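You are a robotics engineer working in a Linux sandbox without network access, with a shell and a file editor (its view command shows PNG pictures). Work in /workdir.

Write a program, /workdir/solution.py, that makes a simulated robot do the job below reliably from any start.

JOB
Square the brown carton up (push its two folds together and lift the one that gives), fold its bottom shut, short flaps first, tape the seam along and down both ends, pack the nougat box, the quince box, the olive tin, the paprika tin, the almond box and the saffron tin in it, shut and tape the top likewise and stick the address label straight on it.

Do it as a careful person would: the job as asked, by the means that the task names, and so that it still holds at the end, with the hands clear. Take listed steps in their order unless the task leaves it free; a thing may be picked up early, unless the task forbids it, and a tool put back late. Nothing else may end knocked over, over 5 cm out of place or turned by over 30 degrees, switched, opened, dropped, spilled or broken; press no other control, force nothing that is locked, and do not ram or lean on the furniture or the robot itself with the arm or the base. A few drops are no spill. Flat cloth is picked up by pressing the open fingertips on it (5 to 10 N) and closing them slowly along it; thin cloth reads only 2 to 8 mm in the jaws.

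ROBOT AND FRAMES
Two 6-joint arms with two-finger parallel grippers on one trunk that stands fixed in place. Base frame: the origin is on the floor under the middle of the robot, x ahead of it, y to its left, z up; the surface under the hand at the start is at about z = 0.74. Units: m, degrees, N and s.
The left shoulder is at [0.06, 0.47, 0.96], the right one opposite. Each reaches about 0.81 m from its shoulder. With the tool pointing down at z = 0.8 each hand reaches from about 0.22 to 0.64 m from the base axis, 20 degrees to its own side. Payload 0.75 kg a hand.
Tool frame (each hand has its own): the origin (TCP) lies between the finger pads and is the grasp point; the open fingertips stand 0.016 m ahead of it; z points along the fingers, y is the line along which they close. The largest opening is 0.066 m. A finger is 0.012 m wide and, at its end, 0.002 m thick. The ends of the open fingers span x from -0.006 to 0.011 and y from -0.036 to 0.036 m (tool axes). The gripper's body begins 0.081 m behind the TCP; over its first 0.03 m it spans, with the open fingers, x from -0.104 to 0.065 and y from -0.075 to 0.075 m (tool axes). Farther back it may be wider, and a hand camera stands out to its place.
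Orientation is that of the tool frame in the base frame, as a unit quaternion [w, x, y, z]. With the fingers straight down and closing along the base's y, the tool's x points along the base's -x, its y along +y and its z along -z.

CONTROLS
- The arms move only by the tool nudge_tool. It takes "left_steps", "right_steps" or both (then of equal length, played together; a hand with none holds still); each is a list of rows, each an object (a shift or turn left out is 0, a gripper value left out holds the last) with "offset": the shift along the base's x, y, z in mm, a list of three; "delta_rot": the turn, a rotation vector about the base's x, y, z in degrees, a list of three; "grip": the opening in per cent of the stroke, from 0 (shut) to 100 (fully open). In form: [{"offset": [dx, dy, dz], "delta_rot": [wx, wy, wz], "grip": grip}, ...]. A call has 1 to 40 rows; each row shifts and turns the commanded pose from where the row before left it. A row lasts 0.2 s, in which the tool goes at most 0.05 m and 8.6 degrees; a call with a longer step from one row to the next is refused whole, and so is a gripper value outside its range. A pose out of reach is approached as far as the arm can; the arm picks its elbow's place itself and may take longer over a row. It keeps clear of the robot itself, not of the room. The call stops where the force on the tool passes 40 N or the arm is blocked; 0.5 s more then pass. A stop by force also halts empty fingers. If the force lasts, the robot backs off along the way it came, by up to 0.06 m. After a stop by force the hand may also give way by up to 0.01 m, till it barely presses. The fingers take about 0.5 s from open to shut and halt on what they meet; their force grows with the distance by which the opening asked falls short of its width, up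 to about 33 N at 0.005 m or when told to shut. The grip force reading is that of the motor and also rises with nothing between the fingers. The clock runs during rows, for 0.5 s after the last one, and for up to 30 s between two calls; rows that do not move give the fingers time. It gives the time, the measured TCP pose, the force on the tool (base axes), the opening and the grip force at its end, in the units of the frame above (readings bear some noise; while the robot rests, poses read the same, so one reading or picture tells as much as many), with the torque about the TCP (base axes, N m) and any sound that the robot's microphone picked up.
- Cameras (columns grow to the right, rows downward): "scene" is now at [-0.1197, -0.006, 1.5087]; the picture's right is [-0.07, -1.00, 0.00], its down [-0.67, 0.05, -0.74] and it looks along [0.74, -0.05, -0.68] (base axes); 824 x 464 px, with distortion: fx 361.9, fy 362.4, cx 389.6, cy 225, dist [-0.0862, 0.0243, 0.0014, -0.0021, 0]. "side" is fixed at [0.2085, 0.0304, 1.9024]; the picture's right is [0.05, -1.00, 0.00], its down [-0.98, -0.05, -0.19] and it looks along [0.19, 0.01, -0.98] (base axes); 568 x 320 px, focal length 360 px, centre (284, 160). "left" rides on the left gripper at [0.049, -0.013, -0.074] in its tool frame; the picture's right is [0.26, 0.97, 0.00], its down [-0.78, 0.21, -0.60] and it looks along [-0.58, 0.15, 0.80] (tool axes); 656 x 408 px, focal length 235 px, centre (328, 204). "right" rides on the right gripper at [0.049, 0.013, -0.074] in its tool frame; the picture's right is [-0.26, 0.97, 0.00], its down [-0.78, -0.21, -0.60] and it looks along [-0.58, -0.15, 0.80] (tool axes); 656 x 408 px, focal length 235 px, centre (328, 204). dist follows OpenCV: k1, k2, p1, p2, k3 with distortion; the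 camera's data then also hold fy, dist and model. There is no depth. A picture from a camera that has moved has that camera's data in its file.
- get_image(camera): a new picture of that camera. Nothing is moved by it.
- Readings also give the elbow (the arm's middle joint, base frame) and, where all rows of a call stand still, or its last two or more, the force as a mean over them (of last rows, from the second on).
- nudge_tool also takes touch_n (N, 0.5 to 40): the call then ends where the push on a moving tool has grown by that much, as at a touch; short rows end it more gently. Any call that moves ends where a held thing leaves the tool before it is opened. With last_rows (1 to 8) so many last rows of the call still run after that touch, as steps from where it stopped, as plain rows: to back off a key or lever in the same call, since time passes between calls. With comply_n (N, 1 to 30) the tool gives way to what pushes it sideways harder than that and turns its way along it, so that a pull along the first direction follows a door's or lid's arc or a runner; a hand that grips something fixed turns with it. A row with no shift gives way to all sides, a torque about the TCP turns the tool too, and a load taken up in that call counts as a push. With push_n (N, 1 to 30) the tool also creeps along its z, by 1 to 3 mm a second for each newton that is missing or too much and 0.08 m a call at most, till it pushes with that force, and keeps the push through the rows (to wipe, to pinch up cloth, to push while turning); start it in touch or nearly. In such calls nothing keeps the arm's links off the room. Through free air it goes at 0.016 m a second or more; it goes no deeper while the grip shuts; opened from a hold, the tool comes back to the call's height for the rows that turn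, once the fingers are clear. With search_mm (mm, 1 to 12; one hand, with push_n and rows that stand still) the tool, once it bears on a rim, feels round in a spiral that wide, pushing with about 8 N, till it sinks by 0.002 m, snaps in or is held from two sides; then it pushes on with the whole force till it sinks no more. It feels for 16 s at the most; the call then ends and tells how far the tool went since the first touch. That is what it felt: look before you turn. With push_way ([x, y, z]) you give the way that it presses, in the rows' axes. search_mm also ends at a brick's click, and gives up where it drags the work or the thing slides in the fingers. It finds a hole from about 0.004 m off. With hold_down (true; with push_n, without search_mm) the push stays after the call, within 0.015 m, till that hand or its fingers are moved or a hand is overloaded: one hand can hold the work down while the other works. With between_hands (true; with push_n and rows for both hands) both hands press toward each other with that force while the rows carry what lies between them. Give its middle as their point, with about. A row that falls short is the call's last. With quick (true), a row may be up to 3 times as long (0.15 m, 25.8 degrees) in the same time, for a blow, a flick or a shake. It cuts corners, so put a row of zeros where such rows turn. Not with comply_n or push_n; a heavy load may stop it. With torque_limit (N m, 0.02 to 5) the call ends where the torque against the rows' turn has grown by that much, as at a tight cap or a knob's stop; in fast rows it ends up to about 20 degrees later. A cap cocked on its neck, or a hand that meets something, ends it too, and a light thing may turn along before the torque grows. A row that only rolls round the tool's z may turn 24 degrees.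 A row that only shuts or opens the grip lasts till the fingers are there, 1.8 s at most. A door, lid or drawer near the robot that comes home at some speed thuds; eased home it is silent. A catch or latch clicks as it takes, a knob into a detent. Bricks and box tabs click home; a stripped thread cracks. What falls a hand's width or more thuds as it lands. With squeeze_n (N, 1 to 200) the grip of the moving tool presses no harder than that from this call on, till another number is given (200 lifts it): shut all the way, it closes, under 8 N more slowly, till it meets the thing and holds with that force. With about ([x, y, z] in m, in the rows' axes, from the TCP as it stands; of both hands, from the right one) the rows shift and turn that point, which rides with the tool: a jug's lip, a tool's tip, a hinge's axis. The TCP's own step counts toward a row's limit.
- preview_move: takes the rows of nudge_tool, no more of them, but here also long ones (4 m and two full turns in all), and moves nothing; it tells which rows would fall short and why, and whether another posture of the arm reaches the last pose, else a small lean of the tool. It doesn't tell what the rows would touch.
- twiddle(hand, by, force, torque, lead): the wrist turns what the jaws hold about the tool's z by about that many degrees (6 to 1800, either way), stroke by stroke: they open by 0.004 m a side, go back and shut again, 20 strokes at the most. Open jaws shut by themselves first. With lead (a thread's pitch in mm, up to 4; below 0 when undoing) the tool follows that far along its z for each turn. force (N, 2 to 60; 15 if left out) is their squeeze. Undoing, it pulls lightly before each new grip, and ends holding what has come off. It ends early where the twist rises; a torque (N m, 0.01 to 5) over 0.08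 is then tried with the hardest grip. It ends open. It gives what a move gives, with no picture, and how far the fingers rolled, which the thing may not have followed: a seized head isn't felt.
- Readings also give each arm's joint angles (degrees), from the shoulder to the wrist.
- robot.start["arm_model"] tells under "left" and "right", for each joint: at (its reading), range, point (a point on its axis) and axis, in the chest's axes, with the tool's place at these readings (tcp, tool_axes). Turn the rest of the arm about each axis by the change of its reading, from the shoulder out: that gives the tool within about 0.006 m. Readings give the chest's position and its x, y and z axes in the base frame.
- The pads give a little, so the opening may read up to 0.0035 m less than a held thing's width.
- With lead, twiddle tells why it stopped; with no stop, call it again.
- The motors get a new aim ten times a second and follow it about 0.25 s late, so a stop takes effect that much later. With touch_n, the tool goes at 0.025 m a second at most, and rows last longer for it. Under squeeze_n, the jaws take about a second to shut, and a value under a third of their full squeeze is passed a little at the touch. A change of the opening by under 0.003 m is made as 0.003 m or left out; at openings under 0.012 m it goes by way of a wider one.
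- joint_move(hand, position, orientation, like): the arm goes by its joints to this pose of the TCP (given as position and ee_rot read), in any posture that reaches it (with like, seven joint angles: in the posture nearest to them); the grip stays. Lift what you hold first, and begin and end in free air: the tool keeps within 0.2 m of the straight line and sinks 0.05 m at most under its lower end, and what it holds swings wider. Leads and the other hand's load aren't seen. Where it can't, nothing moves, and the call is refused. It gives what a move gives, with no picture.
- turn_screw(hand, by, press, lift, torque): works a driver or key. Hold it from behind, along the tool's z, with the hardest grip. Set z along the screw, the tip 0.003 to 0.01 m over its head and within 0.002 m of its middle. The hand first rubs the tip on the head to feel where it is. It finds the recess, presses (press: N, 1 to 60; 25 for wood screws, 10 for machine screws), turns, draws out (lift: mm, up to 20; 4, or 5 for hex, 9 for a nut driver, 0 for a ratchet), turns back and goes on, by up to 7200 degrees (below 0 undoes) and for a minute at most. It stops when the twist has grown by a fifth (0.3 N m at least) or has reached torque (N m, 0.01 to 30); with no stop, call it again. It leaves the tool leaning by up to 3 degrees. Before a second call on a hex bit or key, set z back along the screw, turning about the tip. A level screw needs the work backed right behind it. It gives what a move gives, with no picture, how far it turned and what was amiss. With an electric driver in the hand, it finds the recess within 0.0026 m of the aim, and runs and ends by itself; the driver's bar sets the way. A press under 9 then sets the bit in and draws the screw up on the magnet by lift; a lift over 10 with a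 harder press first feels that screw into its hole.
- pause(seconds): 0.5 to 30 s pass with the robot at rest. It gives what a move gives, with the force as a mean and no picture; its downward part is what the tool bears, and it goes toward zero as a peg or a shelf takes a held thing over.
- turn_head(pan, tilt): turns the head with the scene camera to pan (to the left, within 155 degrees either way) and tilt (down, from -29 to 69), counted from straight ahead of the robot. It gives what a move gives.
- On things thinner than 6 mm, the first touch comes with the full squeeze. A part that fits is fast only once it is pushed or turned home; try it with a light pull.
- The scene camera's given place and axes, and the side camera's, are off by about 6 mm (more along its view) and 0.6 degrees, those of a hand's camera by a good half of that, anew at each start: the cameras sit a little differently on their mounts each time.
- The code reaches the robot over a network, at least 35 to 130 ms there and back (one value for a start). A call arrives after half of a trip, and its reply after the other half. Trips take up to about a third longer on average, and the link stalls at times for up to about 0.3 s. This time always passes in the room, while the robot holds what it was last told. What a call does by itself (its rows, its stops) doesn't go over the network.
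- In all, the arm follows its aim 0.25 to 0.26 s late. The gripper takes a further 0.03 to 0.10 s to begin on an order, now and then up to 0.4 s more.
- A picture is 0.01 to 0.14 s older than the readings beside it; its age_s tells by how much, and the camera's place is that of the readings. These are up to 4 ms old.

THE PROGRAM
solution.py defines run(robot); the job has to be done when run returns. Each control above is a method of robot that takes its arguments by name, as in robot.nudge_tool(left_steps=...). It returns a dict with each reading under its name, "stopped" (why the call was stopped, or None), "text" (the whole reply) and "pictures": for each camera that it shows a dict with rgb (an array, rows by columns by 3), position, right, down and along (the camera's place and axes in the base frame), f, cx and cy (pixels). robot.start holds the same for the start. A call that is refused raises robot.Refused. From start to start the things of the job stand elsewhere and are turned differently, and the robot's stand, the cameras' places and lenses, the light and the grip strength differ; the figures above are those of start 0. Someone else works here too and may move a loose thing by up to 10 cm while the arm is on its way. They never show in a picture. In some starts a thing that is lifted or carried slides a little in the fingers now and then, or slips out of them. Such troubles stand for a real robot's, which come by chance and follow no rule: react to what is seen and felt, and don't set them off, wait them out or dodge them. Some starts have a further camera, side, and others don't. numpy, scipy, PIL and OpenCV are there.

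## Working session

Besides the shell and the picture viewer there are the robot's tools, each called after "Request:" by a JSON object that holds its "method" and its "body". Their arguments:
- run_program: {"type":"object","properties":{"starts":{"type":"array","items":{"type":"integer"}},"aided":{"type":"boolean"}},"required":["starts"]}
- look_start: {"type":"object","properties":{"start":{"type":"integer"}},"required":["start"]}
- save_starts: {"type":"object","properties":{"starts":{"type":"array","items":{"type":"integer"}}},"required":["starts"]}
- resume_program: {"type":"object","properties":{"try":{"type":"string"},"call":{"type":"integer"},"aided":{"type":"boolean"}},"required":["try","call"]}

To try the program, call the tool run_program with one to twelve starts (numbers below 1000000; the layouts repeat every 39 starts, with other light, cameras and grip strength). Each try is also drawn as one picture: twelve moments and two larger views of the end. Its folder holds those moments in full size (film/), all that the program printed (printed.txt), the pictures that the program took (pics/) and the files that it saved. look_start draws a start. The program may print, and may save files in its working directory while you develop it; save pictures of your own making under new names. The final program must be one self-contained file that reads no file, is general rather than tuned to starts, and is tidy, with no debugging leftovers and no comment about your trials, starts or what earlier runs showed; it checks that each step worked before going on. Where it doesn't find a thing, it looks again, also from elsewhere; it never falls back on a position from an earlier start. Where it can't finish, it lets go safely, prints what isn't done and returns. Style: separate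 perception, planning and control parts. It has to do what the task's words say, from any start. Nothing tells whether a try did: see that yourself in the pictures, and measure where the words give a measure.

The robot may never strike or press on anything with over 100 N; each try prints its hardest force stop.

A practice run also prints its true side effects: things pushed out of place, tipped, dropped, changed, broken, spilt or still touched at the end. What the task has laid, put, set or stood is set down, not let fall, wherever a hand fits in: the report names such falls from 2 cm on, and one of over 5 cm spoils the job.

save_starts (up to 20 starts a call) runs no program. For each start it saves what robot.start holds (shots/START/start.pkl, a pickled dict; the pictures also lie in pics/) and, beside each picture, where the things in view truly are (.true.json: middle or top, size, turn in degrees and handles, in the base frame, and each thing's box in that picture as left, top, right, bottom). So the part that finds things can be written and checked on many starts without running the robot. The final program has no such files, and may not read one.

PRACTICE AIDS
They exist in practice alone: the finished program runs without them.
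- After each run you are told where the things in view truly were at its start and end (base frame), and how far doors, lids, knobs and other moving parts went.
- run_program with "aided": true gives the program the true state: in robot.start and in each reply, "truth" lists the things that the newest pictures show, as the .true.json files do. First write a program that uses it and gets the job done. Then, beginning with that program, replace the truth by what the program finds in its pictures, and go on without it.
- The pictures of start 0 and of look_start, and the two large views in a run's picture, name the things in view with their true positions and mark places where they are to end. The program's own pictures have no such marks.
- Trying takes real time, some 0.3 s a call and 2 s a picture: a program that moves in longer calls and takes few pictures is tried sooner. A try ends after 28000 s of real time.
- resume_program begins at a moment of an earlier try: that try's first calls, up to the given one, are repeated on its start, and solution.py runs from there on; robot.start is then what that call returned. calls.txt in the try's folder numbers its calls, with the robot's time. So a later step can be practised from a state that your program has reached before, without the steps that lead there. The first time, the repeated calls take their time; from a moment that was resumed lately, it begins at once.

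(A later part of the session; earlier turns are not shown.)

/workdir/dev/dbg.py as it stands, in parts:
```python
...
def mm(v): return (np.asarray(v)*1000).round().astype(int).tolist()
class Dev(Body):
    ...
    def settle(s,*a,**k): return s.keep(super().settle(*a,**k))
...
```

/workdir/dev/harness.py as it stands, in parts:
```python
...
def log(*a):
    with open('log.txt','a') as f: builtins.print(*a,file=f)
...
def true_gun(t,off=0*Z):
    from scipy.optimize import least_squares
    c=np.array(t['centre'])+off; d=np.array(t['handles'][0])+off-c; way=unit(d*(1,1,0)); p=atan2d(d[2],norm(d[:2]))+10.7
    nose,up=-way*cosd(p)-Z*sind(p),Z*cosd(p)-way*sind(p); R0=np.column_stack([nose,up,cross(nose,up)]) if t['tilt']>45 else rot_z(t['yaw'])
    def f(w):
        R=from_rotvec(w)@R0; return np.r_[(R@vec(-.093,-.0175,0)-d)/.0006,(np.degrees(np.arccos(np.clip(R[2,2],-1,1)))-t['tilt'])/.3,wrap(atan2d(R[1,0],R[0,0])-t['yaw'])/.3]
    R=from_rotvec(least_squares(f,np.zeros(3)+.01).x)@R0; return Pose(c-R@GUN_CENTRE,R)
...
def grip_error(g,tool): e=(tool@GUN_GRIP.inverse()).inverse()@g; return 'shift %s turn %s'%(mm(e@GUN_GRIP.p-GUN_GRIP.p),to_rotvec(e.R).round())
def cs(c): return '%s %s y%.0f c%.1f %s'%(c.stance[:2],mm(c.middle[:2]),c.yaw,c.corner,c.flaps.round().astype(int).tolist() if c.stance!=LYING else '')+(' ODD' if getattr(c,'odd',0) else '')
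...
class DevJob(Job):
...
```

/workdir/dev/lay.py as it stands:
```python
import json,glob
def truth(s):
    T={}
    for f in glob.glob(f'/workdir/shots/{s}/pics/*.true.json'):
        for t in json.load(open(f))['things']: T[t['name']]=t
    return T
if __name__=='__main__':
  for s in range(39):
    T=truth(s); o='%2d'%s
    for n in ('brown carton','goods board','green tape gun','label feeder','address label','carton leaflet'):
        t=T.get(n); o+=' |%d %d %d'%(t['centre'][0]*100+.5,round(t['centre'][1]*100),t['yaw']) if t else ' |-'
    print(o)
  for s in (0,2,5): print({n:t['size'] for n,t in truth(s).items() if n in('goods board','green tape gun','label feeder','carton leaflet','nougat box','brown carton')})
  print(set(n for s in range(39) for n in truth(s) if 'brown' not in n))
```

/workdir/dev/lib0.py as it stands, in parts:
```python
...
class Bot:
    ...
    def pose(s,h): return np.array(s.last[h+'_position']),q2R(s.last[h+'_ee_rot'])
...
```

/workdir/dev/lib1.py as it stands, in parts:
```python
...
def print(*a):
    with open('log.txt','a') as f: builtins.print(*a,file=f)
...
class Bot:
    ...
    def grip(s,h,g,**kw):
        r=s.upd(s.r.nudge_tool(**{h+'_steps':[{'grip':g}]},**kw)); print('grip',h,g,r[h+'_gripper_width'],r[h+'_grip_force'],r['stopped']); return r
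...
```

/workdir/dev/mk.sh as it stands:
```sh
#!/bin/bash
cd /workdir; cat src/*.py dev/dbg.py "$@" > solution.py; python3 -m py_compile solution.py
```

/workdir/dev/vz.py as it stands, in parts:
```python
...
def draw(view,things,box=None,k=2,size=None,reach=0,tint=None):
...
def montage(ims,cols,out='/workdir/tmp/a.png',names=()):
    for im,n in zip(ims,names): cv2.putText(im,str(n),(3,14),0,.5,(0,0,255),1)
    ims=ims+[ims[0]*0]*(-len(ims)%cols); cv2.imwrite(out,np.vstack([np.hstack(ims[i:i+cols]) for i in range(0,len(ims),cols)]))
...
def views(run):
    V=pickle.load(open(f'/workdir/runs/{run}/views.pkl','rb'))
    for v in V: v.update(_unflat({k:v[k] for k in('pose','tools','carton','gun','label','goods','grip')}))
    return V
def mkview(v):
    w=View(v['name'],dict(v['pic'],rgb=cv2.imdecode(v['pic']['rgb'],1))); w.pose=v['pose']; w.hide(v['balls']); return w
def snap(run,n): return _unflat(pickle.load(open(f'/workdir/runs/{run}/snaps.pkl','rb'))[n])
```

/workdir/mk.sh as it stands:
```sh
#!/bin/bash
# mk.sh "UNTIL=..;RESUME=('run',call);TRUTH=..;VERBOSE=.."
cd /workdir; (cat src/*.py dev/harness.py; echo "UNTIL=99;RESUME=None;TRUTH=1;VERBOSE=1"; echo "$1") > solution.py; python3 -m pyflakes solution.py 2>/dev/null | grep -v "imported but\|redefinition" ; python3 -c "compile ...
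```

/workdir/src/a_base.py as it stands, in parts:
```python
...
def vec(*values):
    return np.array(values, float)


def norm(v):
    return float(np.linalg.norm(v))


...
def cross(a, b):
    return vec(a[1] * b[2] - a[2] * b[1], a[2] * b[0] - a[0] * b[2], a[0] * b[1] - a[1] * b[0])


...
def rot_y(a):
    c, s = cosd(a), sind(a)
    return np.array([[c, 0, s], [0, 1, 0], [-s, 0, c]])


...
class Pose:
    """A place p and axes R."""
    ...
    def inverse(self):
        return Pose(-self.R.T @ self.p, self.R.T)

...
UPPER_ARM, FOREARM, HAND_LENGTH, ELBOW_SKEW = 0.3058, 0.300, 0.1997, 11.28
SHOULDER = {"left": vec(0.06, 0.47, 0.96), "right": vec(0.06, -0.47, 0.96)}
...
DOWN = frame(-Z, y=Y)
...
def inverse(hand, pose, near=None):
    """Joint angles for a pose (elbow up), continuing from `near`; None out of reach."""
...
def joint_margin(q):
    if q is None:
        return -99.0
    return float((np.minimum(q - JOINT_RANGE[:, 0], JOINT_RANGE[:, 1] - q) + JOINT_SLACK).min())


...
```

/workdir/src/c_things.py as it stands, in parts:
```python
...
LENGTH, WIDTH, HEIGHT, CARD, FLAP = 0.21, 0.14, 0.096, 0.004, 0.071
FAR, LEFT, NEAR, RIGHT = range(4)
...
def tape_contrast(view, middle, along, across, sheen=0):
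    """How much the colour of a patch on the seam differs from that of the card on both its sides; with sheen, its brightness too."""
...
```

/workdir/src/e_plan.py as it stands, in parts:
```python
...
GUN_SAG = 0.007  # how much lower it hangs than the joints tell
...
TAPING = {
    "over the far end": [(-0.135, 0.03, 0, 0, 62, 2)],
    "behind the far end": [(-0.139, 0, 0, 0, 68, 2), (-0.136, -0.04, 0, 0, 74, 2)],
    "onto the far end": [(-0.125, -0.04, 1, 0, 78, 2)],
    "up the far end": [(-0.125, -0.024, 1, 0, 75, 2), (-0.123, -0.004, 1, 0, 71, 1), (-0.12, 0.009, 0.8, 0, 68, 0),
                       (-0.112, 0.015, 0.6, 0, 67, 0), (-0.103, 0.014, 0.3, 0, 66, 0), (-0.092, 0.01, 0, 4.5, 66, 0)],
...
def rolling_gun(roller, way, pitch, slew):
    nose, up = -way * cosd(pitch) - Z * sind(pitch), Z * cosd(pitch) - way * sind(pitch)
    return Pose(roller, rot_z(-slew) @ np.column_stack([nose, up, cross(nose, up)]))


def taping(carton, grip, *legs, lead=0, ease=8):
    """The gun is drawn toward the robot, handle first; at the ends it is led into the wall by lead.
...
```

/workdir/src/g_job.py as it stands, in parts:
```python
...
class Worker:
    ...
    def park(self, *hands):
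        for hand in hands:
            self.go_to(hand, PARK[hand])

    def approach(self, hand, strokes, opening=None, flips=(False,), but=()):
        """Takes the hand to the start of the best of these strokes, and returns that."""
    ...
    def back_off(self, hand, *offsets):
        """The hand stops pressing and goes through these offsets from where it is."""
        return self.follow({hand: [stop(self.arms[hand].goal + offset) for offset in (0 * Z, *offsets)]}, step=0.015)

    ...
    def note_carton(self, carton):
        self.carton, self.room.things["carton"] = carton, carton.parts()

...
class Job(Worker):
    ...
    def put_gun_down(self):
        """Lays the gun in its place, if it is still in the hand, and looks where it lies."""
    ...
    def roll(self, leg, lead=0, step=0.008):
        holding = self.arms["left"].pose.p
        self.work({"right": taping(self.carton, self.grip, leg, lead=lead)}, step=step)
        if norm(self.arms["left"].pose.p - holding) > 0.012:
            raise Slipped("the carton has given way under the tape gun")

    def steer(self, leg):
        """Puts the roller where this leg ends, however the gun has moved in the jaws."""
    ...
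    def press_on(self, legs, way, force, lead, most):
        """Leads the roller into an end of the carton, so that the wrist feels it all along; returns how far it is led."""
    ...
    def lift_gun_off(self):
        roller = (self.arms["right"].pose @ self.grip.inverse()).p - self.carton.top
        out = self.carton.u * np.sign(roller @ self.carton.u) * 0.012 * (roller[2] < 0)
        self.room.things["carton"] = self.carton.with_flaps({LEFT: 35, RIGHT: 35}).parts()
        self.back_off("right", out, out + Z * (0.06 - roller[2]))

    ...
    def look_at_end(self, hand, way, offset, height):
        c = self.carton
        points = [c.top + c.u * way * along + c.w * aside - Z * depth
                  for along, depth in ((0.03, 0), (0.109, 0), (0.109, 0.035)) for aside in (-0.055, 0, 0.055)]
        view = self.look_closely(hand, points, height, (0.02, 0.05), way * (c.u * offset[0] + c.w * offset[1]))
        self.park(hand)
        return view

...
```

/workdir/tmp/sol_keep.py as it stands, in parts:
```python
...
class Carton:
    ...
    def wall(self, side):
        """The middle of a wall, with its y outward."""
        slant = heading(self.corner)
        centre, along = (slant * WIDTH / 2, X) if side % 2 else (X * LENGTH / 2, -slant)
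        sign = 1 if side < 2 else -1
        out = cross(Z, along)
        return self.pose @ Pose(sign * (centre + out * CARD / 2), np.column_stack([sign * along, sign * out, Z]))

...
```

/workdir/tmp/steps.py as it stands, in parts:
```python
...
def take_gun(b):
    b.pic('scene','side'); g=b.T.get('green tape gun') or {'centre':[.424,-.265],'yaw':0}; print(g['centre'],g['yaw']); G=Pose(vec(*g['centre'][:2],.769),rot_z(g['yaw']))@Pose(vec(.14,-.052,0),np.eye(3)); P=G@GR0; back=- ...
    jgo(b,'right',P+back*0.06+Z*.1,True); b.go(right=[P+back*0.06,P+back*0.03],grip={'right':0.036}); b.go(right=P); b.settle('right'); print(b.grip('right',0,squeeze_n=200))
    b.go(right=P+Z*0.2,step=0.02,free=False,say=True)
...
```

```bash
cd /workdir && export PYTHONPATH=dev:tmp:$PYTHONPATH OMP_NUM_THREADS=1 && cat > tmp/x1.py <<'E'
from vz import *
for run,n in (('120_start411',178),('120_start401',436),('120_start406',197),('120_start409',162),('120_start409',460),('120_start410',451)):
    s=snap(run,n); c=s['carton']; g=GUN_GRIP-X*GUN_SAG; print(run,cs(c))
    for dp in (0,6,12,20):
        o=[]
        for along,above,into,down,pitch,slew in TAPING['onto the far end']+TAPING['up the far end'][:3]:
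            gun=rolling_gun(c.top-c.u*(along+.006)+Z*above,-c.u,pitch+dp,slew); q=inverse('right',gun@g,s['arms']['right'].q)
            o.append('%d(%d)'%(1000*norm(gun@g@(-Z*HAND_LENGTH)-SHOULDER['right']),joint_margin(q) if q is not None else -99))
        print('  ',dp,*o)
E
python3 tmp/x1.py; sed -n '/^SHOULDER/,/^def inverse/p' src/a_base.py | head -50
```

```text
120_start411 on [371, -96] y28 c90.2 [90, 90, 90, 89]
   0 578(-88) 569(-91) 557(-95) 546(-99)
   6 610(-99) 601(-78) 589(-84) 578(-88)
   12 640(-99) 631(-99) 620(-99) 610(-99)
   20 679(-99) 671(-99) 660(-99) 650(-99)
120_start401 up [367, -59] y29 c90.7 [90, 90, 90, 90]
   0 573(-92) 561(-96) 546(-100) 534(-105)
   6 606(-99) 594(-84) 579(-90) 567(-94)
   12 637(-99) 626(-99) 611(-99) 599(-81)
   20 678(-99) 667(-99) 653(-99) 641(-99)
120_start406 on [354, -70] y33 c90.3 [90, 90, 90, 90]
   0 591(-85) 582(-89) 569(-94) 558(-98)
   6 623(-99) 614(-99) 601(-80) 591(-86)
   12 654(-99) 644(-99) 633(-99) 622(-99)
   20 693(-99) 684(-99) 672(-99) 663(-99)
120_start409 on [360, -90] y27 c89.1 [90, 90, 90, 90]
   0 569(-88) 560(-90) 548(-94) 538(-98)
   6 601(-75) 592(-80) 580(-84) 570(-88)
   12 631(-99) 622(-99) 611(-99) 601(-76)
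   20 669(-99) 661(-99) 650(-99) 641(-99)
120_start409 up [366, -60] y29 c91.0 [90, 90, 90, 90]
   0 572(-93) 560(-96) 545(-101) 532(-105)
   6 604(-78) 593(-84) 578(-90) 565(-95)
   12 636(-99) 624(-99) 610(-99) 598(-82)
   20 676(-99) 665(-99) 651(-99) 640(-99)
120_start410 up [369, -59] y29 c90.7 [90, 90, 90, 90]
   0 576(-92) 564(-95) 549(-100) 536(-104)
   6 608(-99) 596(-83) 581(-89) 569(-94)
   12 640(-99) 628(-99) 614(-99) 602(-80)
   20 680(-99) 669(-99) 655(-99) 644(-99)
SHOULDER = {"left": vec(0.06, 0.47, 0.96), "right": vec(0.06, -0.47, 0.96)}
MIRROR = {"left": -1, "right": 1}
JOINT_RANGE = np.array([[-175, 175], [-104, 70], [2, 178], [-175, 175], [-105, 126], [-175, 175]], float)
JOINT_SLACK = vec(0, 0, 0, 0, 0, 7)  # a roll that falls so far short does no harm
WRIST_TO_TOOL = np.array([[0, 0, 1], [0, 1, 0], [-1, 0, 0]], float)
TIP = 0.016
DOWN = frame(-Z, y=Y)


def arm_chain(hand, q):
    """The tool's pose, the elbow, the wrist and the six joint axes."""
    m = MIRROR[hand]
    R1 = rot_z(m * q[0])
    R2 = R1 @ rot_y(q[1] + ELBOW_SKEW - 90)
    R3 = R2 @ rot_y(q[2] - ELBOW_SKEW)
    R4 = R3 @ rot_x(m * q[3])
    R6 = R4 @ rot_y(q[4]) @ rot_x(m * q[5])
    elbow = SHOULDER[hand] + R2[:, 0] * UPPER_ARM
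    wrist = elbow + R3[:, 0] * FOREARM
    axes = np.array([m * Z, R1[:, 1], R1[:, 1], m * R3[:, 0], R4[:, 1], m * R6[:, 0]])
    return Pose(wrist + R6[:, 0] * HAND_LENGTH, R6 @ WRIST_TO_TOOL), elbow, wrist, axes


def forward(hand, q):
    return arm_chain(hand, q)[0]


def inverse(hand, pose, near=None):
```

```bash
cd /workdir && export PYTHONPATH=dev:tmp:$PYTHONPATH OMP_NUM_THREADS=1 && ls runs/121_start411 runs/121_start411/film runs/121_start411/pics | head -50; python3 - <<'E'
from vz import *
V=views('121_start411'); print([(i,v['n'],v['by'][0]) for i,v in enumerate(V)])
ims=[draw(mkview(V[i]),[],box=(330,90,560,330),size=(460,480)) for i in (-3,-1)]
montage(ims,2)
E
```

```text
runs/121_start411:
calls.txt
film
film.png
log.txt
pics
printed.txt
snaps.pkl
solution.py
views.pkl

runs/121_start411/film:
00_0s.png
01_23s.png
02_58s.png
03_92s.png
04_118s.png
05_161s.png
06_203s.png
07_253s.png
08_321s.png
09_391s.png
10_413s.png
11_418s.png

runs/121_start411/pics:
215_scene.json
215_scene.png
219_scene.json
219_scene.png
233_scene.json
233_scene.png
235_scene.json
235_scene.png
237_scene.json
237_scene.png
239_scene.json
239_scene.png
241_scene.json
241_scene.png
243_scene.json
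243_scene.png
244_scene.json
244_scene.png
[(0, 182, 'see_gun'), (1, 196, 'see_gun_in_hand'), (2, 198, 'see_gun_in_hand'), (3, 200, 'roll'), (4, 202, 'roll'), (5, 204, 'roll'), (6, 206, 'roll'), (7, 207, 'see_gun_in_hand')]
```

View /workdir/tmp/a.png

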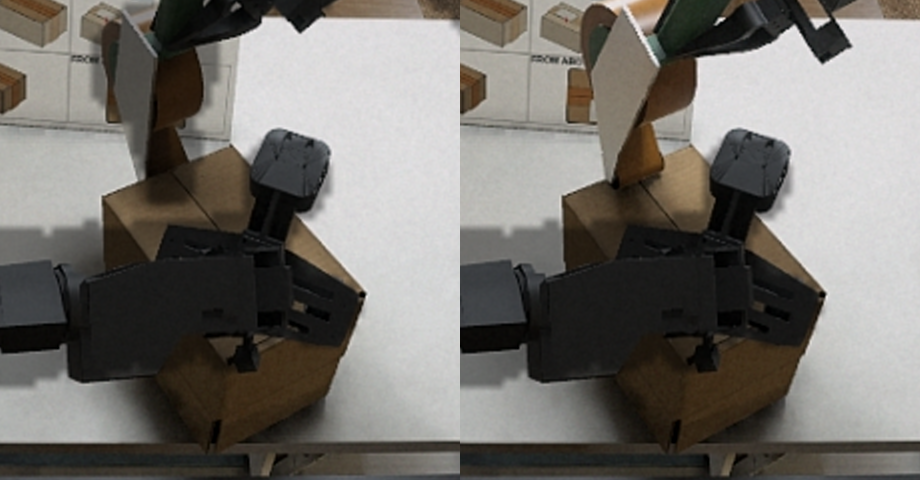

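```bash
cd /workdir && cat > tmp/far.txt <<'E'
def _lt(s):
    s.roll('behind the far end', step=0.015); s.steer('behind the far end')
    lead=s.press_on(['onto the far end'], -s.carton.u, *PRESS)
    for i,row in enumerate(TAPING['up the far end']):
        TAPING[('up',i)]=[row]
        if i<3: s.roll(('up',i),lead)
    TAPING['rest']=TAPING['up the far end'][3:]+TAPING['to the left hand']; s.roll('rest',lead)
    s.lift_gun_off(); s.back_off('left', s.carton.w*.04+Z*.04); s.park('left'); s.back_off('right',-s.carton.w*.15); s.note_carton(s.carton)
    v=s.look_at_end("left", 1, (0.165, 0.07), 0.07); wall=s.carton.wall(FAR)
    log('FAR',mm([tape_contrast(v, wall @ vec(0, CARD / 2, HEIGHT / 2 - d/1000), Z, wall.R[:, 0]) for d in range(6,50,6)]))
    raise KeyboardInterrupt
DevJob.lay_tape=_lt
_run=run
def run(robot):
    try: _run(robot)
    except KeyboardInterrupt: pass
E
./mk.sh "UNTIL=5;RESUME=('120_start411',178);TRUTH=0;VERBOSE=3;PRESS=(6.5,.017,.03)
$(cat tmp/far.txt)"
```

```text
(no output)
```

Request:
{"method": "resume_program", "body": {"try": "120_start411", "call": 178, "aided": true}}

```text
start 411: the program ran to its end; ended at 442 s after 43 calls; force stops 0; side effects: pc gun is still touched; picture: runs/122_start411/film.png
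truly, at the start (base frame, m): brown carton middle [0.433, 0.027, 0.742], turned -82.0 degrees; nougat box middle [0.494, 0.258, 0.762], turned 168.0 degrees; brown carton inside top [0.391, 0.021, 0.813], turned -82.0 degrees; quince box middle [0.562, 0.325, 0.767], turned 168.0 degrees; olive tin middle [0.461, 0.347, 0.765], turned 168.0 degrees; paprika tin middle [0.589, 0.401, 0.77], turned 168.0 degrees; almond box middle [0.478, 0.425, 0.768], turned 168.0 degrees; saffron tin middle [0.547, 0.476, 0.762], turned 168.0 degrees; address label middle [0.419, -0.497, 0.815], turned -66.0 degrees; goods board middle [0.516, 0.356, 0.745], turned 168.0 degrees; brown carton back bottom flap middle [0.371, -0.124, 0.751], turned to 0.0 degrees (shut 90.0, open 0.0); brown carton front bottom flap middle [0.35, 0.015, 0.742], turned to 0.0 degrees (shut 90.0, open 0.0); brown carton left bottom flap middle [0.349, 0.05, 0.748], turned to 0.0 degrees (shut 90.0, open 0.0); brown carton back wall middle [0.454, -0.111, 0.751], turned to 178.0 degrees (shut 90.0, open 0.0); brown carton left wall middle [0.428, 0.062, 0.748], turned to 2.0 degrees (shut 90.0, open 0.0); brown carton left top flap middle [0.507, 0.073, 0.748], turned to 0.0 degrees (shut 90.0, open 0.0)
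truly, at the end (base frame, m): brown carton middle [0.333, -0.025, 0.859], turned -151.0 degrees; nougat box middle [0.494, 0.258, 0.762], turned 168.0 degrees; brown carton inside top [0.367, -0.088, 0.901], turned -151.0 degrees; quince box middle [0.562, 0.325, 0.767], turned 168.0 degrees; olive tin middle [0.461, 0.347, 0.765], turned 168.0 degrees; paprika tin middle [0.589, 0.401, 0.77], turned 168.0 degrees; almond box middle [0.478, 0.425, 0.768], turned 168.0 degrees; saffron tin middle [0.547, 0.476, 0.762], turned 168.0 degrees; address label middle [0.419, -0.497, 0.815], turned -66.0 degrees; green tape gun middle [0.474, -0.206, 1.115], turned 34.0 degrees; brown carton back bottom flap middle [0.385, -0.12, 0.907], turned to 90.0 degrees (shut 90.0, open 0.0); brown carton left bottom flap middle [0.43, -0.054, 0.903], turned to 89.7 degrees (shut 90.0, open 0.0); brown carton right bottom flap middle [0.305, -0.122, 0.903], turned to 89.7 degrees (shut 90.0, open 0.0); brown carton back wall middle [0.402, -0.151, 0.859], turned to 90.0 degrees (shut 90.0, open 0.0); brown carton front bottom flap middle [0.35, -0.057, 0.907], turned to 90.0 degrees (shut 90.0, open 0.0); brown carton left wall middle [0.461, -0.037, 0.859], turned to 90.0 degrees (shut 90.0, open 0.0)
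truly, parts that move: brown carton back bottom flap turns from 90 (shut) to 0 (open) degrees: 0 at the start, 0 to 90.6 on the way, 90 at the end; brown carton front bottom flap turns from 90 (shut) to 0 (open) degrees: 0 at the start, 0 to 90.6 on the way, 90 at the end; brown carton left bottom flap turns from 90 (shut) to 0 (open) degrees: 0 at the start, 0 to 93.7 on the way, 89.7 at the end; brown carton back wall turns from 90 (shut) to 0 (open) degrees: 178 at the start, 90 to 178 on the way, 90 at the end; brown carton left wall turns from 90 (shut) to 0 (open) degrees: 2 at the start, 2 to 90 on the way, 90 at the end; brown carton left top flap turns from 90 (shut) to 0 (open) degrees: 0 at the start, 0 to 0 on the way, -0 at the end; brown carton right bottom flap turns from 90 (shut) to 0 (open) degrees: 93.6 at the start, 89.7 to 93.6 on the way, 89.7 at the end; brown carton right wall turns from 90 (shut) to 0 (open) degrees: 90 at the start, 90 to 90 on the way, 90 at the end
```

```bash
cd /workdir && cut -c1-130 runs/122*/log.txt | sed 's/c90.*//'
```

```text
== taping the bottom call 178 t384
  t398 take_gun r:[443, -320, 863] sh[1, -1, 2] F[0, 0, -6] w21.8
   gun 194 al -130 sd -9 up 30 p 63 roll 2 yaw 4 | true al -133 sd -11 up 29 p 63 roll 3 yaw 4 shift [9, 1, 1] turn [-0. -4. -1.] 
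  t407 steer r:[435, -53, 1117] sh[-1, 1, 2] F[-1, 1, -3] w21.8
   gun 196 al -136 sd -3 up 28 p 62 roll 0 yaw 3 | true al -135 sd -4 up 28 p 62 roll 2 yaw 0 shift [8, 1, 1] turn [-1. -3. -1.] w
  t410 roll r:[471, -36, 1055] sh[0, 1, 2] F[-7, -4, -7] w21.8
   gun 198 al -138 sd -1 up -44 p 74 roll 0 yaw 2 | true al -138 sd -2 up -42 p 74 roll 1 yaw 1 shift [8, 1, 0] turn [ 0. -4. -1.]
    free t6 0.09
  t412 roll r:[474, -41, 1060] sh[-7, 3, 0] F[-3, -2, -6] w22.1
    onto the far end lead 17.0 t6 -0.46 al -117 sd -7 up -40 p 80 roll 0 yaw 2
      true al -122 sd -11 up -38 p 79 roll 2 yaw -2 on [373, -97] y29 
  t413 roll r:[474, -42, 1061] sh[-7, 4, 0] F[-3, -3, -5] w22.4
    onto the far end lead 22.0 t6 -0.50 al -112 sd -8 up -40 p 82 roll 0 yaw 3
      true al -123 sd -9 up -39 p 78 roll 1 yaw 1 on [373, -97] y29 
  t413 roll r:[473, -43, 1056] sh[-7, 3, 4] F[11, 6, -3] w22.9
    onto the far end lead 27.0 t6 -0.51 al -106 sd -8 up -44 p 83 roll 0 yaw 3
      true al -122 sd -9 up -43 p 78 roll 1 yaw 1 on [373, -97] y29 
  t414 roll r:[473, -43, 1061] sh[-6, 4, -1] F[-4, -2, -7] w22.9
    onto the far end lead 30.0 t6 -0.45 al -104 sd -8 up -39 p 83 roll 0 yaw 4
      true al -122 sd -9 up -39 p 78 roll 1 yaw -0 on [373, -97] y29 
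  t416 roll r:[467, -46, 1073] sh[-8, 3, 3] F[11, 7, -2] w23.0
    ('up', 0) lead 30.0 t6 -0.31 al -104 sd -8 up -27 p 82 roll 0 yaw 3
      true al -122 sd -9 up -27 p 76 roll 1 yaw -2 on [373, -97] y29 
  t417 roll r:[454, -53, 1093] sh[-9, 3, 3] F[11, 7, -3] w23.1
    ('up', 1) lead 30.0 t6 -0.37 al -103 sd -9 up -7 p 78 roll 1 yaw 2
      true al -120 sd -6 up -5 p 72 roll 0 yaw -1 on [373, -97] y29 
  t418 roll r:[435, -56, 1109] sh[-2, 0, -1] F[7, 4, -1] w22.4
    ('up', 2) lead 30.0 t6 -0.01 al -99 sd -1 up 10 p 73 roll -0 yaw 0
      true al -109 sd 8 up 11 p 70 roll -2 yaw -3 on [373, -97] y29 
  t421 roll r:[367, -91, 1105] sh[1, -1, 0] F[4, 2, 2] w22.2
    rest lead 30.0 t6 -0.15 al -46 sd 1 up 10 p 66 roll -0 yaw 0
      true al -53 sd 7 up 12 p 63 roll -1 yaw -3 on [373, -97] y29 
   lift off 214 None
FAR [416, 398, 223, 11, 1, 4, 2, 1]
cpu 4
```

```bash
cd /workdir && ./mk.sh "UNTIL=5;RESUME=('120_start411',178);TRUTH=0;VERBOSE=3;PRESS=(6.5,.017,.017)
TAPING['onto the far end']=[(-0.125,-0.04,1,0,79,6)]
TAPING['up the far end'][:3]=[(-0.125,-0.024,1,0,79,6),(-0.124,-0.004,1,0,78,4),(-0.12,0.009,0.8,0,74,2)]
$(cat tmp/far.txt)"
```

```text
(no output)
```

Request:
{"method": "resume_program", "body": {"try": "120_start411", "call": 178, "aided": true}}

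```text
start 411: the program ran to its end; ended at 439 s after 36 calls; force stops 0; side effects: pc gun is still touched; picture: runs/123_start411/film.png
truly, at the start (base frame, m): brown carton middle [0.433, 0.027, 0.742], turned -82.0 degrees; nougat box middle [0.494, 0.258, 0.762], turned 168.0 degrees; brown carton inside top [0.391, 0.021, 0.813], turned -82.0 degrees; quince box middle [0.562, 0.325, 0.767], turned 168.0 degrees; olive tin middle [0.461, 0.347, 0.765], turned 168.0 degrees; paprika tin middle [0.589, 0.401, 0.77], turned 168.0 degrees; almond box middle [0.478, 0.425, 0.768], turned 168.0 degrees; saffron tin middle [0.547, 0.476, 0.762], turned 168.0 degrees; address label middle [0.419, -0.497, 0.815], turned -66.0 degrees; goods board middle [0.516, 0.356, 0.745], turned 168.0 degrees; brown carton back bottom flap middle [0.371, -0.124, 0.751], turned to 0.0 degrees (shut 90.0, open 0.0); brown carton front bottom flap middle [0.35, 0.015, 0.742], turned to 0.0 degrees (shut 90.0, open 0.0); brown carton left bottom flap middle [0.349, 0.05, 0.748], turned to 0.0 degrees (shut 90.0, open 0.0); brown carton back wall middle [0.454, -0.111, 0.751], turned to 178.0 degrees (shut 90.0, open 0.0); brown carton left wall middle [0.428, 0.062, 0.748], turned to 2.0 degrees (shut 90.0, open 0.0); brown carton left top flap middle [0.507, 0.073, 0.748], turned to 0.0 degrees (shut 90.0, open 0.0)
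truly, at the end (base frame, m): brown carton middle [0.333, -0.026, 0.859], turned -151.0 degrees; nougat box middle [0.494, 0.258, 0.762], turned 168.0 degrees; brown carton inside top [0.368, -0.089, 0.901], turned -151.0 degrees; quince box middle [0.562, 0.325, 0.767], turned 168.0 degrees; olive tin middle [0.461, 0.347, 0.765], turned 168.0 degrees; paprika tin middle [0.589, 0.401, 0.77], turned 168.0 degrees; almond box middle [0.478, 0.425, 0.768], turned 168.0 degrees; saffron tin middle [0.547, 0.476, 0.762], turned 168.0 degrees; address label middle [0.419, -0.497, 0.815], turned -66.0 degrees; green tape gun middle [0.476, -0.207, 1.115], turned 30.0 degrees; brown carton back bottom flap middle [0.385, -0.12, 0.907], turned to 90.3 degrees (shut 90.0, open 0.0); brown carton left bottom flap middle [0.43, -0.055, 0.903], turned to 90.0 degrees (shut 90.0, open 0.0); brown carton right bottom flap middle [0.305, -0.123, 0.903], turned to 90.0 degrees (shut 90.0, open 0.0); brown carton back wall middle [0.402, -0.152, 0.859], turned to 90.0 degrees (shut 90.0, open 0.0); brown carton front bottom flap middle [0.35, -0.057, 0.907], turned to 90.3 degrees (shut 90.0, open 0.0); brown carton left wall middle [0.462, -0.038, 0.859], turned to 90.0 degrees (shut 90.0, open 0.0)
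truly, parts that move: brown carton back bottom flap turns from 90 (shut) to 0 (open) degrees: 0 at the start, 0 to 90.6 on the way, 90.3 at the end; brown carton front bottom flap turns from 90 (shut) to 0 (open) degrees: 0 at the start, 0 to 90.6 on the way, 90.3 at the end; brown carton left bottom flap turns from 90 (shut) to 0 (open) degrees: 0 at the start, 0 to 93.6 on the way, 90 at the end; brown carton back wall turns from 90 (shut) to 0 (open) degrees: 178 at the start, 90 to 178 on the way, 90 at the end; brown carton left wall turns from 90 (shut) to 0 (open) degrees: 2 at the start, 2 to 90 on the way, 90 at the end; brown carton left top flap turns from 90 (shut) to 0 (open) degrees: 0 at the start, 0 to 0 on the way, -0 at the end; brown carton right bottom flap turns from 90 (shut) to 0 (open) degrees: 93.6 at the start, 90 to 93.6 on the way, 90 at the end; brown carton right wall turns from 90 (shut) to 0 (open) degrees: 90 at the start, 90 to 90 on the way, 90 at the end
```

```bash
cd /workdir && cut -c1-130 runs/123*/log.txt | sed 's/c90.*//' | sed -n '/free/,$p'
```

```text
    free t6 0.13
  t411 roll r:[479, -42, 1060] sh[-7, 4, -2] F[-4, -3, -7] w22.2
    onto the far end lead 17.0 t6 -0.45 al -117 sd -7 up -38 p 81 roll 0 yaw 7
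      true al -123 sd -10 up -39 p 79 roll 1 yaw 4 on [373, -97] y29 
  t412 roll r:[479, -42, 1074] sh[-7, 4, 0] F[-4, -4, -7] w22.1
    ('up', 0) lead 17.0 t6 -0.38 al -116 sd -8 up -24 p 81 roll 0 yaw 7
      true al -122 sd -4 up -26 p 80 roll -1 yaw 6 on [373, -97] y29 
  t413 roll r:[474, -45, 1093] sh[-8, 4, 1] F[4, 2, -6] w22.2
    ('up', 1) lead 17.0 t6 -0.36 al -114 sd -8 up -5 p 80 roll 0 yaw 6
      true al -122 sd -5 up -6 p 78 roll -1 yaw 2 on [373, -97] y29 
  t415 roll r:[454, -47, 1105] sh[-2, -1, 2] F[9, 5, -2] w22.1
    ('up', 2) lead 17.0 t6 0.14 al -108 sd 0 up 7 p 77 roll 0 yaw 2
      true al -115 sd 4 up 6 p 75 roll -1 yaw -1 on [373, -97] y29 
  t418 roll r:[369, -92, 1103] sh[1, -1, 0] F[4, 3, 3] w22.1
    rest lead 17.0 t6 -0.16 al -45 sd 3 up 10 p 66 roll -1 yaw 0
      true al -53 sd 3 up 13 p 64 roll -0 yaw -2 on [373, -97] y29 
   lift off 207 None
FAR [9, 1, 2, 0, 3, 2, 2, 1]
cpu 3
```

```bash
cd /workdir && export PYTHONPATH=dev:tmp:$PYTHONPATH OMP_NUM_THREADS=1 && python3 - <<'E'
from vz import *
V=views('120_start411'); I=[i for i,v in enumerate(V) if v['name']=='right' and 'see_gun_closely' in v['by']]
a=draw(mkview(V[I[0]]),[],box=(60,30,600,408),size=(720,504))
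V=views('123_start411'); print([(i,v['n'],v['by'][0]) for i,v in enumerate(V)])
b=draw(mkview(V[1]),[],box=(340,20,540,160),size=(720,504))
b=np.uint8(255*(b/255.)**.6)
montage([a,b],2)
E
grep -n "def gun_grip" -A16 src/e_plan.py; grep -n "def arm_balls" -B14 -A14 src/*.py | cut -d- -f3- | head -50
```

```text
[(0, 182, 'see_gun'), (1, 193, 'see_gun_in_hand'), (2, 195, 'see_gun_in_hand'), (3, 197, 'see_gun_in_hand'), (4, 199, 'roll'), (5, 201, 'roll'), (6, 203, 'roll'), (7, 205, 'roll'), (8, 207, 'roll'), (9, 213, 'look_closely')]
685:def gun_grip(room, gun):
686-    """The working grip or, if the gun lies too near something for that, one that does for moving it."""
687-    def margin(grip):
688-        return rehearse(room, "right", [fetching_gun(gun, grip)], 0.036, (False, True), ("gun", "table")) + 6 * (grip is GUN_GRIP)
689-
690-    return GUN_GRIP if margin(GUN_GRIP) > 0 else max([GUN_GRIP, *MOVING_GRIPS], key=margin)
691-
692-
693-def fetching_room(gun, carton):
694-    """How many millimetres the hand that takes the gun keeps from the shut carton."""
695-    hand, parts = hand_balls(0.036), carton.with_flaps(dict.fromkeys(range(4), 90)).parts()
696-    return 1000 * min((part.distance(pose @ hand[:, :3]) - hand[:, 3]).min()
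697-                      for pose, _ in fetching_gun(gun, GUN_GRIP) for part in parts)
698-
699-
700-def gun_gap(gun, other):
701-    """How far two places of the gun are apart, as a share of what still counts as the same place."""
    """The tool's pose that has the middle between the fingertips at this point."""
    return Pose(point - R[:, 2] * ahead, R)


@functools.cache
def hand_balls(opening):
    """The hand as balls (x, y, z, radius) in the tool's axes."""
    fingers = [(0.0025, side * (opening / 2 + 0.7 * r - 0.004), z, r) for side in (-1, 1)
               for z, r in zip(np.linspace(0.009, -0.066, 8), np.linspace(0.008, 0.023, 8))]
    rail = [(0, y, -0.1, 0.027) for y in (-0.055, -0.025, 0.025, 0.055)]
    cameras = [(-0.078, 0, -0.105, 0.032), (-0.04, 0, -0.12, 0.022), (0.048, 0, -0.095, 0.021)]
    return np.array(fingers + rail + cameras + [(0, 0, -0.135, 0.038), (0, 0, -0.175, 0.036)])


src/a_base.py:207:def arm_balls(hand, q, opening, load=None):
    """The hand, the balls of its load if any, and the arm's links."""
    tool, elbow, wrist, _ = arm_chain(hand, q)
    balls = hand_balls(round(opening, 3)) if load is None else np.r_[hand_balls(round(opening, 3)), load]
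    links = np.r_[np.linspace(wrist, elbow, 8), np.linspace(elbow, SHOULDER[hand], 7)[1:]]
    return np.r_[np.c_[tool @ balls[:, :3], balls[:, 3]], np.c_[links, np.full(len(links), 0.045)]]
```

View /workdir/tmp/a.png

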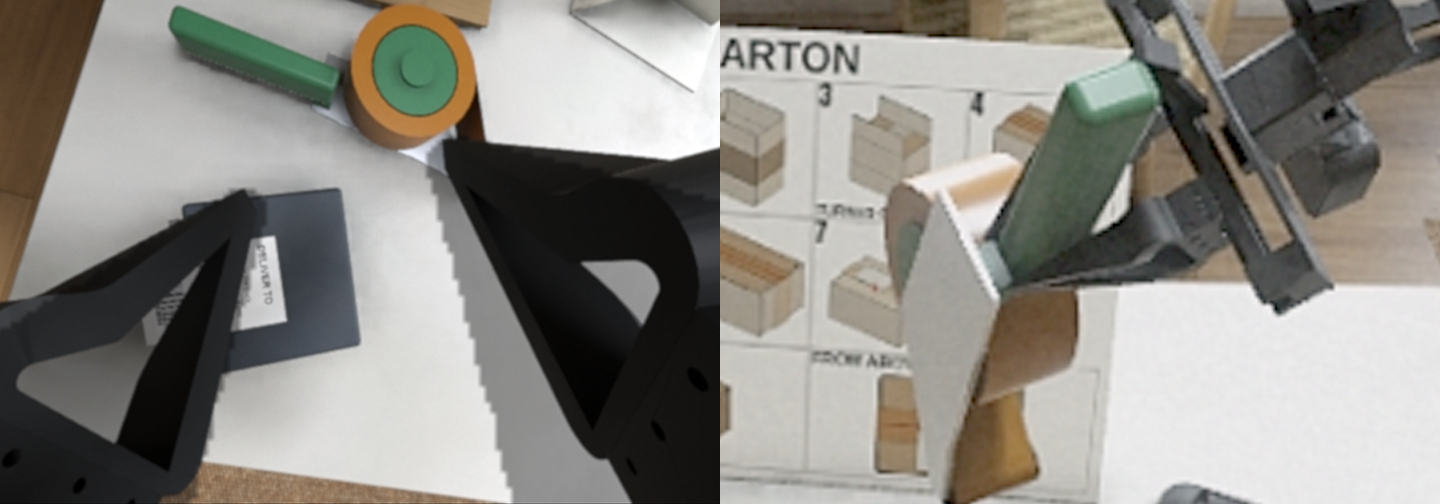

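```bash
cd /workdir && cat > tmp/cap.txt <<'E'
def _tape(s):
    global GUN_GRIP
    TAPING['b']=[(-0.139, 0, 0, 0, 62, 3), (-0.136, -0.012, 0, 0, 66, 3)]; TAPING['o']=[(-0.125,-0.012,1,0,67,3)]
    for x,z,tilt in GRIPS:
        GUN_GRIP=Pose(vec(x/1000, 0.0325, z/1000), rot_y(tilt) @ DOWN); globals()['gun_grip']=lambda *a: GUN_GRIP
        try:
            s.take_gun(); s.approach('right',[taping(s.carton,s.grip,'over the far end','b')],but=('left',)); s.body.settle('right'); s.steer('over the far end')
            s.roll('b',step=.015); s.steer('b'); arm=s.arms['right']; free=arm.twist; o=[]
            t=s.seen.get('green tape gun'); e=grip_error(true_gun(t,s.off),arm.pose)
            for lead in (6,10,14,18,22,26):
                s.roll('o',lead/1000); o.append('%d:%.1f(%.1f)'%(lead,(free-arm.twist)/(cross((arm.pose@s.grip.inverse()).p-arm.pose.p,-s.carton.u)@arm.pose.R[:,2]),arm.opening*1000))
            log('CAP',x,z,tilt,e,'free %.2f'%free,*o); s.roll('b'); s.roll('over the far end')
        except Failure as f: log('CAP',x,z,tilt,f)
        s.put_gun_down()
DevJob.tape=_tape
E
./mk.sh "UNTIL=5;RESUME=('120_start411',178);TRUTH=0;VERBOSE=0;GRIPS=[(-179,-4,-42),(-179,3,-42),(-186,0,-42),(-180,-10,-42),(-182,-2,-50),(-182,0,-56),(-179,-4,-42)]
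$(cat tmp/cap.txt)"
```

```text
(no output)
```

Request:
{"method": "resume_program", "body": {"try": "120_start411", "call": 178, "aided": true}}

```text
start 411: the program ran to its end; ended at 718 s after 240 calls; force stops 0; side effects: parcel back bottom is still touched; parcel front bottom is still touched; picture: runs/124_start411/film.png
truly, at the start (base frame, m): brown carton middle [0.433, 0.027, 0.742], turned -82.0 degrees; nougat box middle [0.494, 0.258, 0.762], turned 168.0 degrees; brown carton inside top [0.391, 0.021, 0.813], turned -82.0 degrees; quince box middle [0.562, 0.325, 0.767], turned 168.0 degrees; olive tin middle [0.461, 0.347, 0.765], turned 168.0 degrees; paprika tin middle [0.589, 0.401, 0.77], turned 168.0 degrees; almond box middle [0.478, 0.425, 0.768], turned 168.0 degrees; saffron tin middle [0.547, 0.476, 0.762], turned 168.0 degrees; address label middle [0.419, -0.497, 0.815], turned -66.0 degrees; goods board middle [0.516, 0.356, 0.745], turned 168.0 degrees; brown carton back bottom flap middle [0.371, -0.124, 0.751], turned to 0.0 degrees (shut 90.0, open 0.0); brown carton front bottom flap middle [0.35, 0.015, 0.742], turned to 0.0 degrees (shut 90.0, open 0.0); brown carton left bottom flap middle [0.349, 0.05, 0.748], turned to 0.0 degrees (shut 90.0, open 0.0); brown carton back wall middle [0.454, -0.111, 0.751], turned to 178.0 degrees (shut 90.0, open 0.0); brown carton left wall middle [0.428, 0.062, 0.748], turned to 2.0 degrees (shut 90.0, open 0.0); brown carton left top flap middle [0.507, 0.073, 0.748], turned to 0.0 degrees (shut 90.0, open 0.0)
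truly, at the end (base frame, m): brown carton middle [0.334, -0.025, 0.859], turned -151.0 degrees; nougat box middle [0.494, 0.258, 0.762], turned 168.0 degrees; brown carton inside top [0.369, -0.088, 0.901], turned -151.0 degrees; quince box middle [0.562, 0.325, 0.767], turned 168.0 degrees; olive tin middle [0.461, 0.347, 0.765], turned 168.0 degrees; paprika tin middle [0.589, 0.401, 0.77], turned 168.0 degrees; almond box middle [0.478, 0.425, 0.768], turned 168.0 degrees; saffron tin middle [0.547, 0.476, 0.762], turned 168.0 degrees; address label middle [0.419, -0.497, 0.815], turned -66.0 degrees; brown carton right bottom flap middle [0.307, -0.123, 0.903], turned to 90.0 degrees (shut 90.0, open 0.0); brown carton front bottom flap middle [0.351, -0.056, 0.907], turned to 90.3 degrees (shut 90.0, open 0.0); brown carton right wall middle [0.276, -0.14, 0.859], turned to 89.5 degrees (shut 90.0, open 0.0); brown carton back bottom flap middle [0.386, -0.12, 0.907], turned to 90.3 degrees (shut 90.0, open 0.0); brown carton back wall middle [0.403, -0.151, 0.859], turned to 90.5 degrees (shut 90.0, open 0.0); brown carton left bottom flap middle [0.431, -0.053, 0.903], turned to 90.0 degrees (shut 90.0, open 0.0); brown carton right top flap middle [0.275, -0.14, 0.779], turned to -0.0 degrees (shut 90.0, open 0.0)
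truly, parts that move: brown carton back bottom flap turns from 90 (shut) to 0 (open) degrees: 0 at the start, 0 to 90.6 on the way, 90.3 at the end; brown carton front bottom flap turns from 90 (shut) to 0 (open) degrees: 0 at the start, 0 to 90.6 on the way, 90.3 at the end; brown carton left bottom flap turns from 90 (shut) to 0 (open) degrees: 0 at the start, 0 to 93.6 on the way, 90 at the end; brown carton back wall turns from 90 (shut) to 0 (open) degrees: 178 at the start, 90 to 178 on the way, 90.5 at the end; brown carton left wall turns from 90 (shut) to 0 (open) degrees: 2 at the start, 2 to 2 on the way, 2 at the end; brown carton left top flap turns from 90 (shut) to 0 (open) degrees: 0 at the start, 0 to 0 on the way, 0 at the end; brown carton right bottom flap turns from 90 (shut) to 0 (open) degrees: 93.6 at the start, 89.5 to 93.6 on the way, 90 at the end; brown carton right wall turns from 90 (shut) to 0 (open) degrees: 90 at the start, 89.5 to 90 on the way, 89.5 at the end
```

```bash
cd /workdir && cut -c1-200 runs/124*/log.txt
```

```text
== taping the bottom call 178 t384
  !188 t398 send stopped in row 6 (right hand): the held thing left the tool; the commanded   [-1.4, 2.7, 4.9] [-1.0, 0.0, 0.4]
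CAP -179 -4 -42 the right hand has lost what it held
CAP -179 3 -42 shift [1, 1, -4] turn [-1.  4. -0.] free 0.08 6:1.8(21.8) 10:3.2(21.8) 14:4.1(21.8) 18:4.5(22.0) 22:4.2(22.4) 26:4.7(22.6)
CAP -186 0 -42 shift [3, 1, 2] turn [-0. -2. -1.] free 0.10 6:3.3(21.8) 10:3.0(21.8) 14:3.6(22.1) 18:4.1(22.4) 22:4.3(22.5) 26:4.3(22.7)
CAP -180 -10 -42 shift [15, 1, -2] turn [-1. -5. -1.] free 0.12 6:0.9(21.7) 10:2.2(21.7) 14:3.0(21.8) 18:3.9(21.8) 22:3.7(21.8) 26:3.9(22.2)
   gun 313 al -131 sd -2 up 26 p 64 roll 2 yaw 4 | true al -141 sd -10 up 17 p 63 roll 5 yaw 3 shift [22, 0, -6] turn [-1. -5. -1.] w21.8 
CAP -182 -2 -50 shift [22, 1, -6] turn [-2. -5. -1.] free 0.17 6:2.8(21.8) 10:2.9(21.8) 14:3.9(21.8) 18:4.3(22.0) 22:4.6(22.4) 26:4.8(22.6)
   gun 356 al -131 sd 8 up 27 p 63 roll -2 yaw 4 | true al -151 sd 1 up 16 p 60 roll -1 yaw 2 shift [25, 1, 2] turn [0. 1. 2.] w22.1 
   gun 358 al -132 sd 2 up 31 p 63 roll -0 yaw 3 | true al -155 sd -7 up 22 p 58 roll 1 yaw -0 shift [24, 2, 3] turn [0. 1. 3.] w22.2 
   gun 360 al -135 sd 0 up -13 p 66 roll -0 yaw 3 | true al -157 sd -10 up -23 p 62 roll 1 yaw 0 shift [24, 2, 3] turn [1. 1. 2.] w22.2 
CAP -182 0 -56 shift [24, 2, 3] turn [1. 1. 2.] free 0.08 6:-0.4(22.1) 10:-0.5(22.1) 14:0.2(22.1) 18:0.3(22.1) 22:1.5(22.1) 26:3.7(22.2)
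CAP -179 -4 -42 shift [9, 1, 4] turn [-1. -5. -1.] free 0.13 6:0.9(21.8) 10:3.1(21.8) 14:3.7(22.0) 18:3.7(22.0) 22:4.2(22.2) 26:4.0(22.5)
== end call 418 t717
cpu 22
```

```bash
cd /workdir && sed -i 's/(6,10,14,18,22,26)/(9,14,18,21,24,27)/' tmp/cap.txt && ./mk.sh "UNTIL=5;RESUME=('120_start411',178);TRUTH=0;VERBOSE=0;GUN_SAG=.001;GRIPS=[(-179,3,-42),(-175,6,-42),(-179,9,-42),(-178,11,-47),(-175,2,-36),(-173,0,-30),(-171,7,-42),(-177,5,-42)]
$(cat tmp/cap.txt)"
```

```text
(no output)
```

Request:
{"method": "resume_program", "body": {"try": "120_start411", "call": 178, "aided": true}}

```text
start 411: the program ran to its end; ended at 773 s after 272 calls; force stops 0; side effects: parcel back bottom is still touched; parcel front bottom is still touched; picture: runs/125_start411/film.png
truly, at the start (base frame, m): brown carton middle [0.433, 0.027, 0.742], turned -82.0 degrees; nougat box middle [0.494, 0.258, 0.762], turned 168.0 degrees; brown carton inside top [0.391, 0.021, 0.813], turned -82.0 degrees; quince box middle [0.562, 0.325, 0.767], turned 168.0 degrees; olive tin middle [0.461, 0.347, 0.765], turned 168.0 degrees; paprika tin middle [0.589, 0.401, 0.77], turned 168.0 degrees; almond box middle [0.478, 0.425, 0.768], turned 168.0 degrees; saffron tin middle [0.547, 0.476, 0.762], turned 168.0 degrees; address label middle [0.419, -0.497, 0.815], turned -66.0 degrees; goods board middle [0.516, 0.356, 0.745], turned 168.0 degrees; brown carton back bottom flap middle [0.371, -0.124, 0.751], turned to 0.0 degrees (shut 90.0, open 0.0); brown carton front bottom flap middle [0.35, 0.015, 0.742], turned to 0.0 degrees (shut 90.0, open 0.0); brown carton left bottom flap middle [0.349, 0.05, 0.748], turned to 0.0 degrees (shut 90.0,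 open 0.0); brown carton back wall middle [0.454, -0.111, 0.751], turned to 178.0 degrees (shut 90.0, open 0.0); brown carton left wall middle [0.428, 0.062, 0.748], turned to 2.0 degrees (shut 90.0, open 0.0); brown carton left top flap middle [0.507, 0.073, 0.748], turned to 0.0 degrees (shut 90.0, open 0.0)
truly, at the end (base frame, m): brown carton middle [0.335, -0.028, 0.859], turned -151.0 degrees; nougat box middle [0.494, 0.258, 0.762], turned 168.0 degrees; brown carton inside top [0.369, -0.09, 0.901], turned -151.0 degrees; quince box middle [0.562, 0.325, 0.767], turned 168.0 degrees; olive tin middle [0.461, 0.347, 0.765], turned 168.0 degrees; paprika tin middle [0.589, 0.401, 0.77], turned 168.0 degrees; almond box middle [0.478, 0.425, 0.768], turned 168.0 degrees; saffron tin middle [0.547, 0.476, 0.762], turned 168.0 degrees; address label middle [0.419, -0.497, 0.815], turned -66.0 degrees; brown carton right bottom flap middle [0.307, -0.125, 0.901], turned to 93.6 degrees (shut 90.0, open 0.0); brown carton front bottom flap middle [0.352, -0.059, 0.907], turned to 90.6 degrees (shut 90.0, open 0.0); brown carton right wall middle [0.276, -0.142, 0.859], turned to 89.9 degrees (shut 90.0, open 0.0); brown carton back bottom flap middle [0.387, -0.122, 0.907], turned to 90.6 degrees (shut 90.0, open 0.0); brown carton back wall middle [0.404, -0.153, 0.859], turned to 90.1 degrees (shut 90.0, open 0.0); brown carton left bottom flap middle [0.432, -0.056, 0.901], turned to 93.7 degrees (shut 90.0, open 0.0); brown carton right top flap middle [0.276, -0.142, 0.779], turned to -0.0 degrees (shut 90.0, open 0.0)
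truly, parts that move: brown carton back bottom flap turns from 90 (shut) to 0 (open) degrees: 0 at the start, 0 to 90.6 on the way, 90.6 at the end; brown carton front bottom flap turns from 90 (shut) to 0 (open) degrees: 0 at the start, 0 to 90.6 on the way, 90.6 at the end; brown carton left bottom flap turns from 90 (shut) to 0 (open) degrees: 0 at the start, 0 to 93.7 on the way, 93.7 at the end; brown carton back wall turns from 90 (shut) to 0 (open) degrees: 178 at the start, 90 to 178 on the way, 90.1 at the end; brown carton left wall turns from 90 (shut) to 0 (open) degrees: 2 at the start, 2 to 2 on the way, 2 at the end; brown carton left top flap turns from 90 (shut) to 0 (open) degrees: 0 at the start, 0 to 0 on the way, 0 at the end; brown carton right bottom flap turns from 90 (shut) to 0 (open) degrees: 93.6 at the start, 93.6 to 93.6 on the way, 93.6 at the end; brown carton right wall turns from 90 (shut) to 0 (open) degrees: 90 at the start, 89.9 to 90 on the way, 89.9 at the end
```

```bash
cd /workdir && cut -c1-200 runs/125*/log.txt
```

```text
== taping the bottom call 178 t384
CAP -179 3 -42 shift [0, 1, 1] turn [-1.  1. -1.] free 0.12 9:3.2(21.8) 14:3.5(21.8) 18:3.9(22.0) 21:4.6(22.1) 24:4.7(22.4) 27:4.5(22.6)
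CAP -175 6 -42 shift [2, 2, 2] turn [-2.  2. -0.] free 0.10 9:3.6(22.0) 14:3.3(22.0) 18:4.4(22.2) 21:5.0(22.4) 24:4.5(22.7) 27:4.7(23.1)
CAP -179 9 -42 shift [2, 1, 2] turn [-2.  4. -0.] free 0.09 9:3.5(21.8) 14:3.5(21.8) 18:4.6(22.0) 21:4.8(22.2) 24:4.7(22.4) 27:4.6(22.7)
CAP -178 11 -47 shift [3, 2, 2] turn [-1.  0. -1.] free 0.09 9:3.5(21.8) 14:3.7(21.8) 18:4.3(22.0) 21:4.8(22.2) 24:4.9(22.4) 27:5.1(22.6)
CAP -175 2 -36 shift [1, 2, 2] turn [-0.  5. -0.] free 0.10 9:3.6(22.0) 14:3.9(22.0) 18:4.3(22.1) 21:4.5(22.4) 24:4.6(22.7) 27:4.9(22.7)
CAP -173 0 -30 shift [2, 1, 1] turn [-0. 10. -1.] free 0.09 9:3.6(22.1) 14:3.6(22.2) 18:4.3(22.4) 21:4.3(22.6) 24:4.4(22.7) 27:4.5(23.0)
CAP -171 7 -42 shift [0, 1, 2] turn [-1.  2. -0.] free 0.08 9:3.3(21.8) 14:3.5(22.0) 18:4.0(22.0) 21:4.0(22.4) 24:3.8(22.4) 27:3.5(22.6)
CAP -177 5 -42 shift [0, 1, -5] turn [-0.  6. -0.] free 0.08 9:3.4(21.8) 14:3.8(21.8) 18:4.7(22.1) 21:4.7(22.2) 24:4.6(22.5) 27:4.5(22.7)
== end call 450 t773
cpu 26
```

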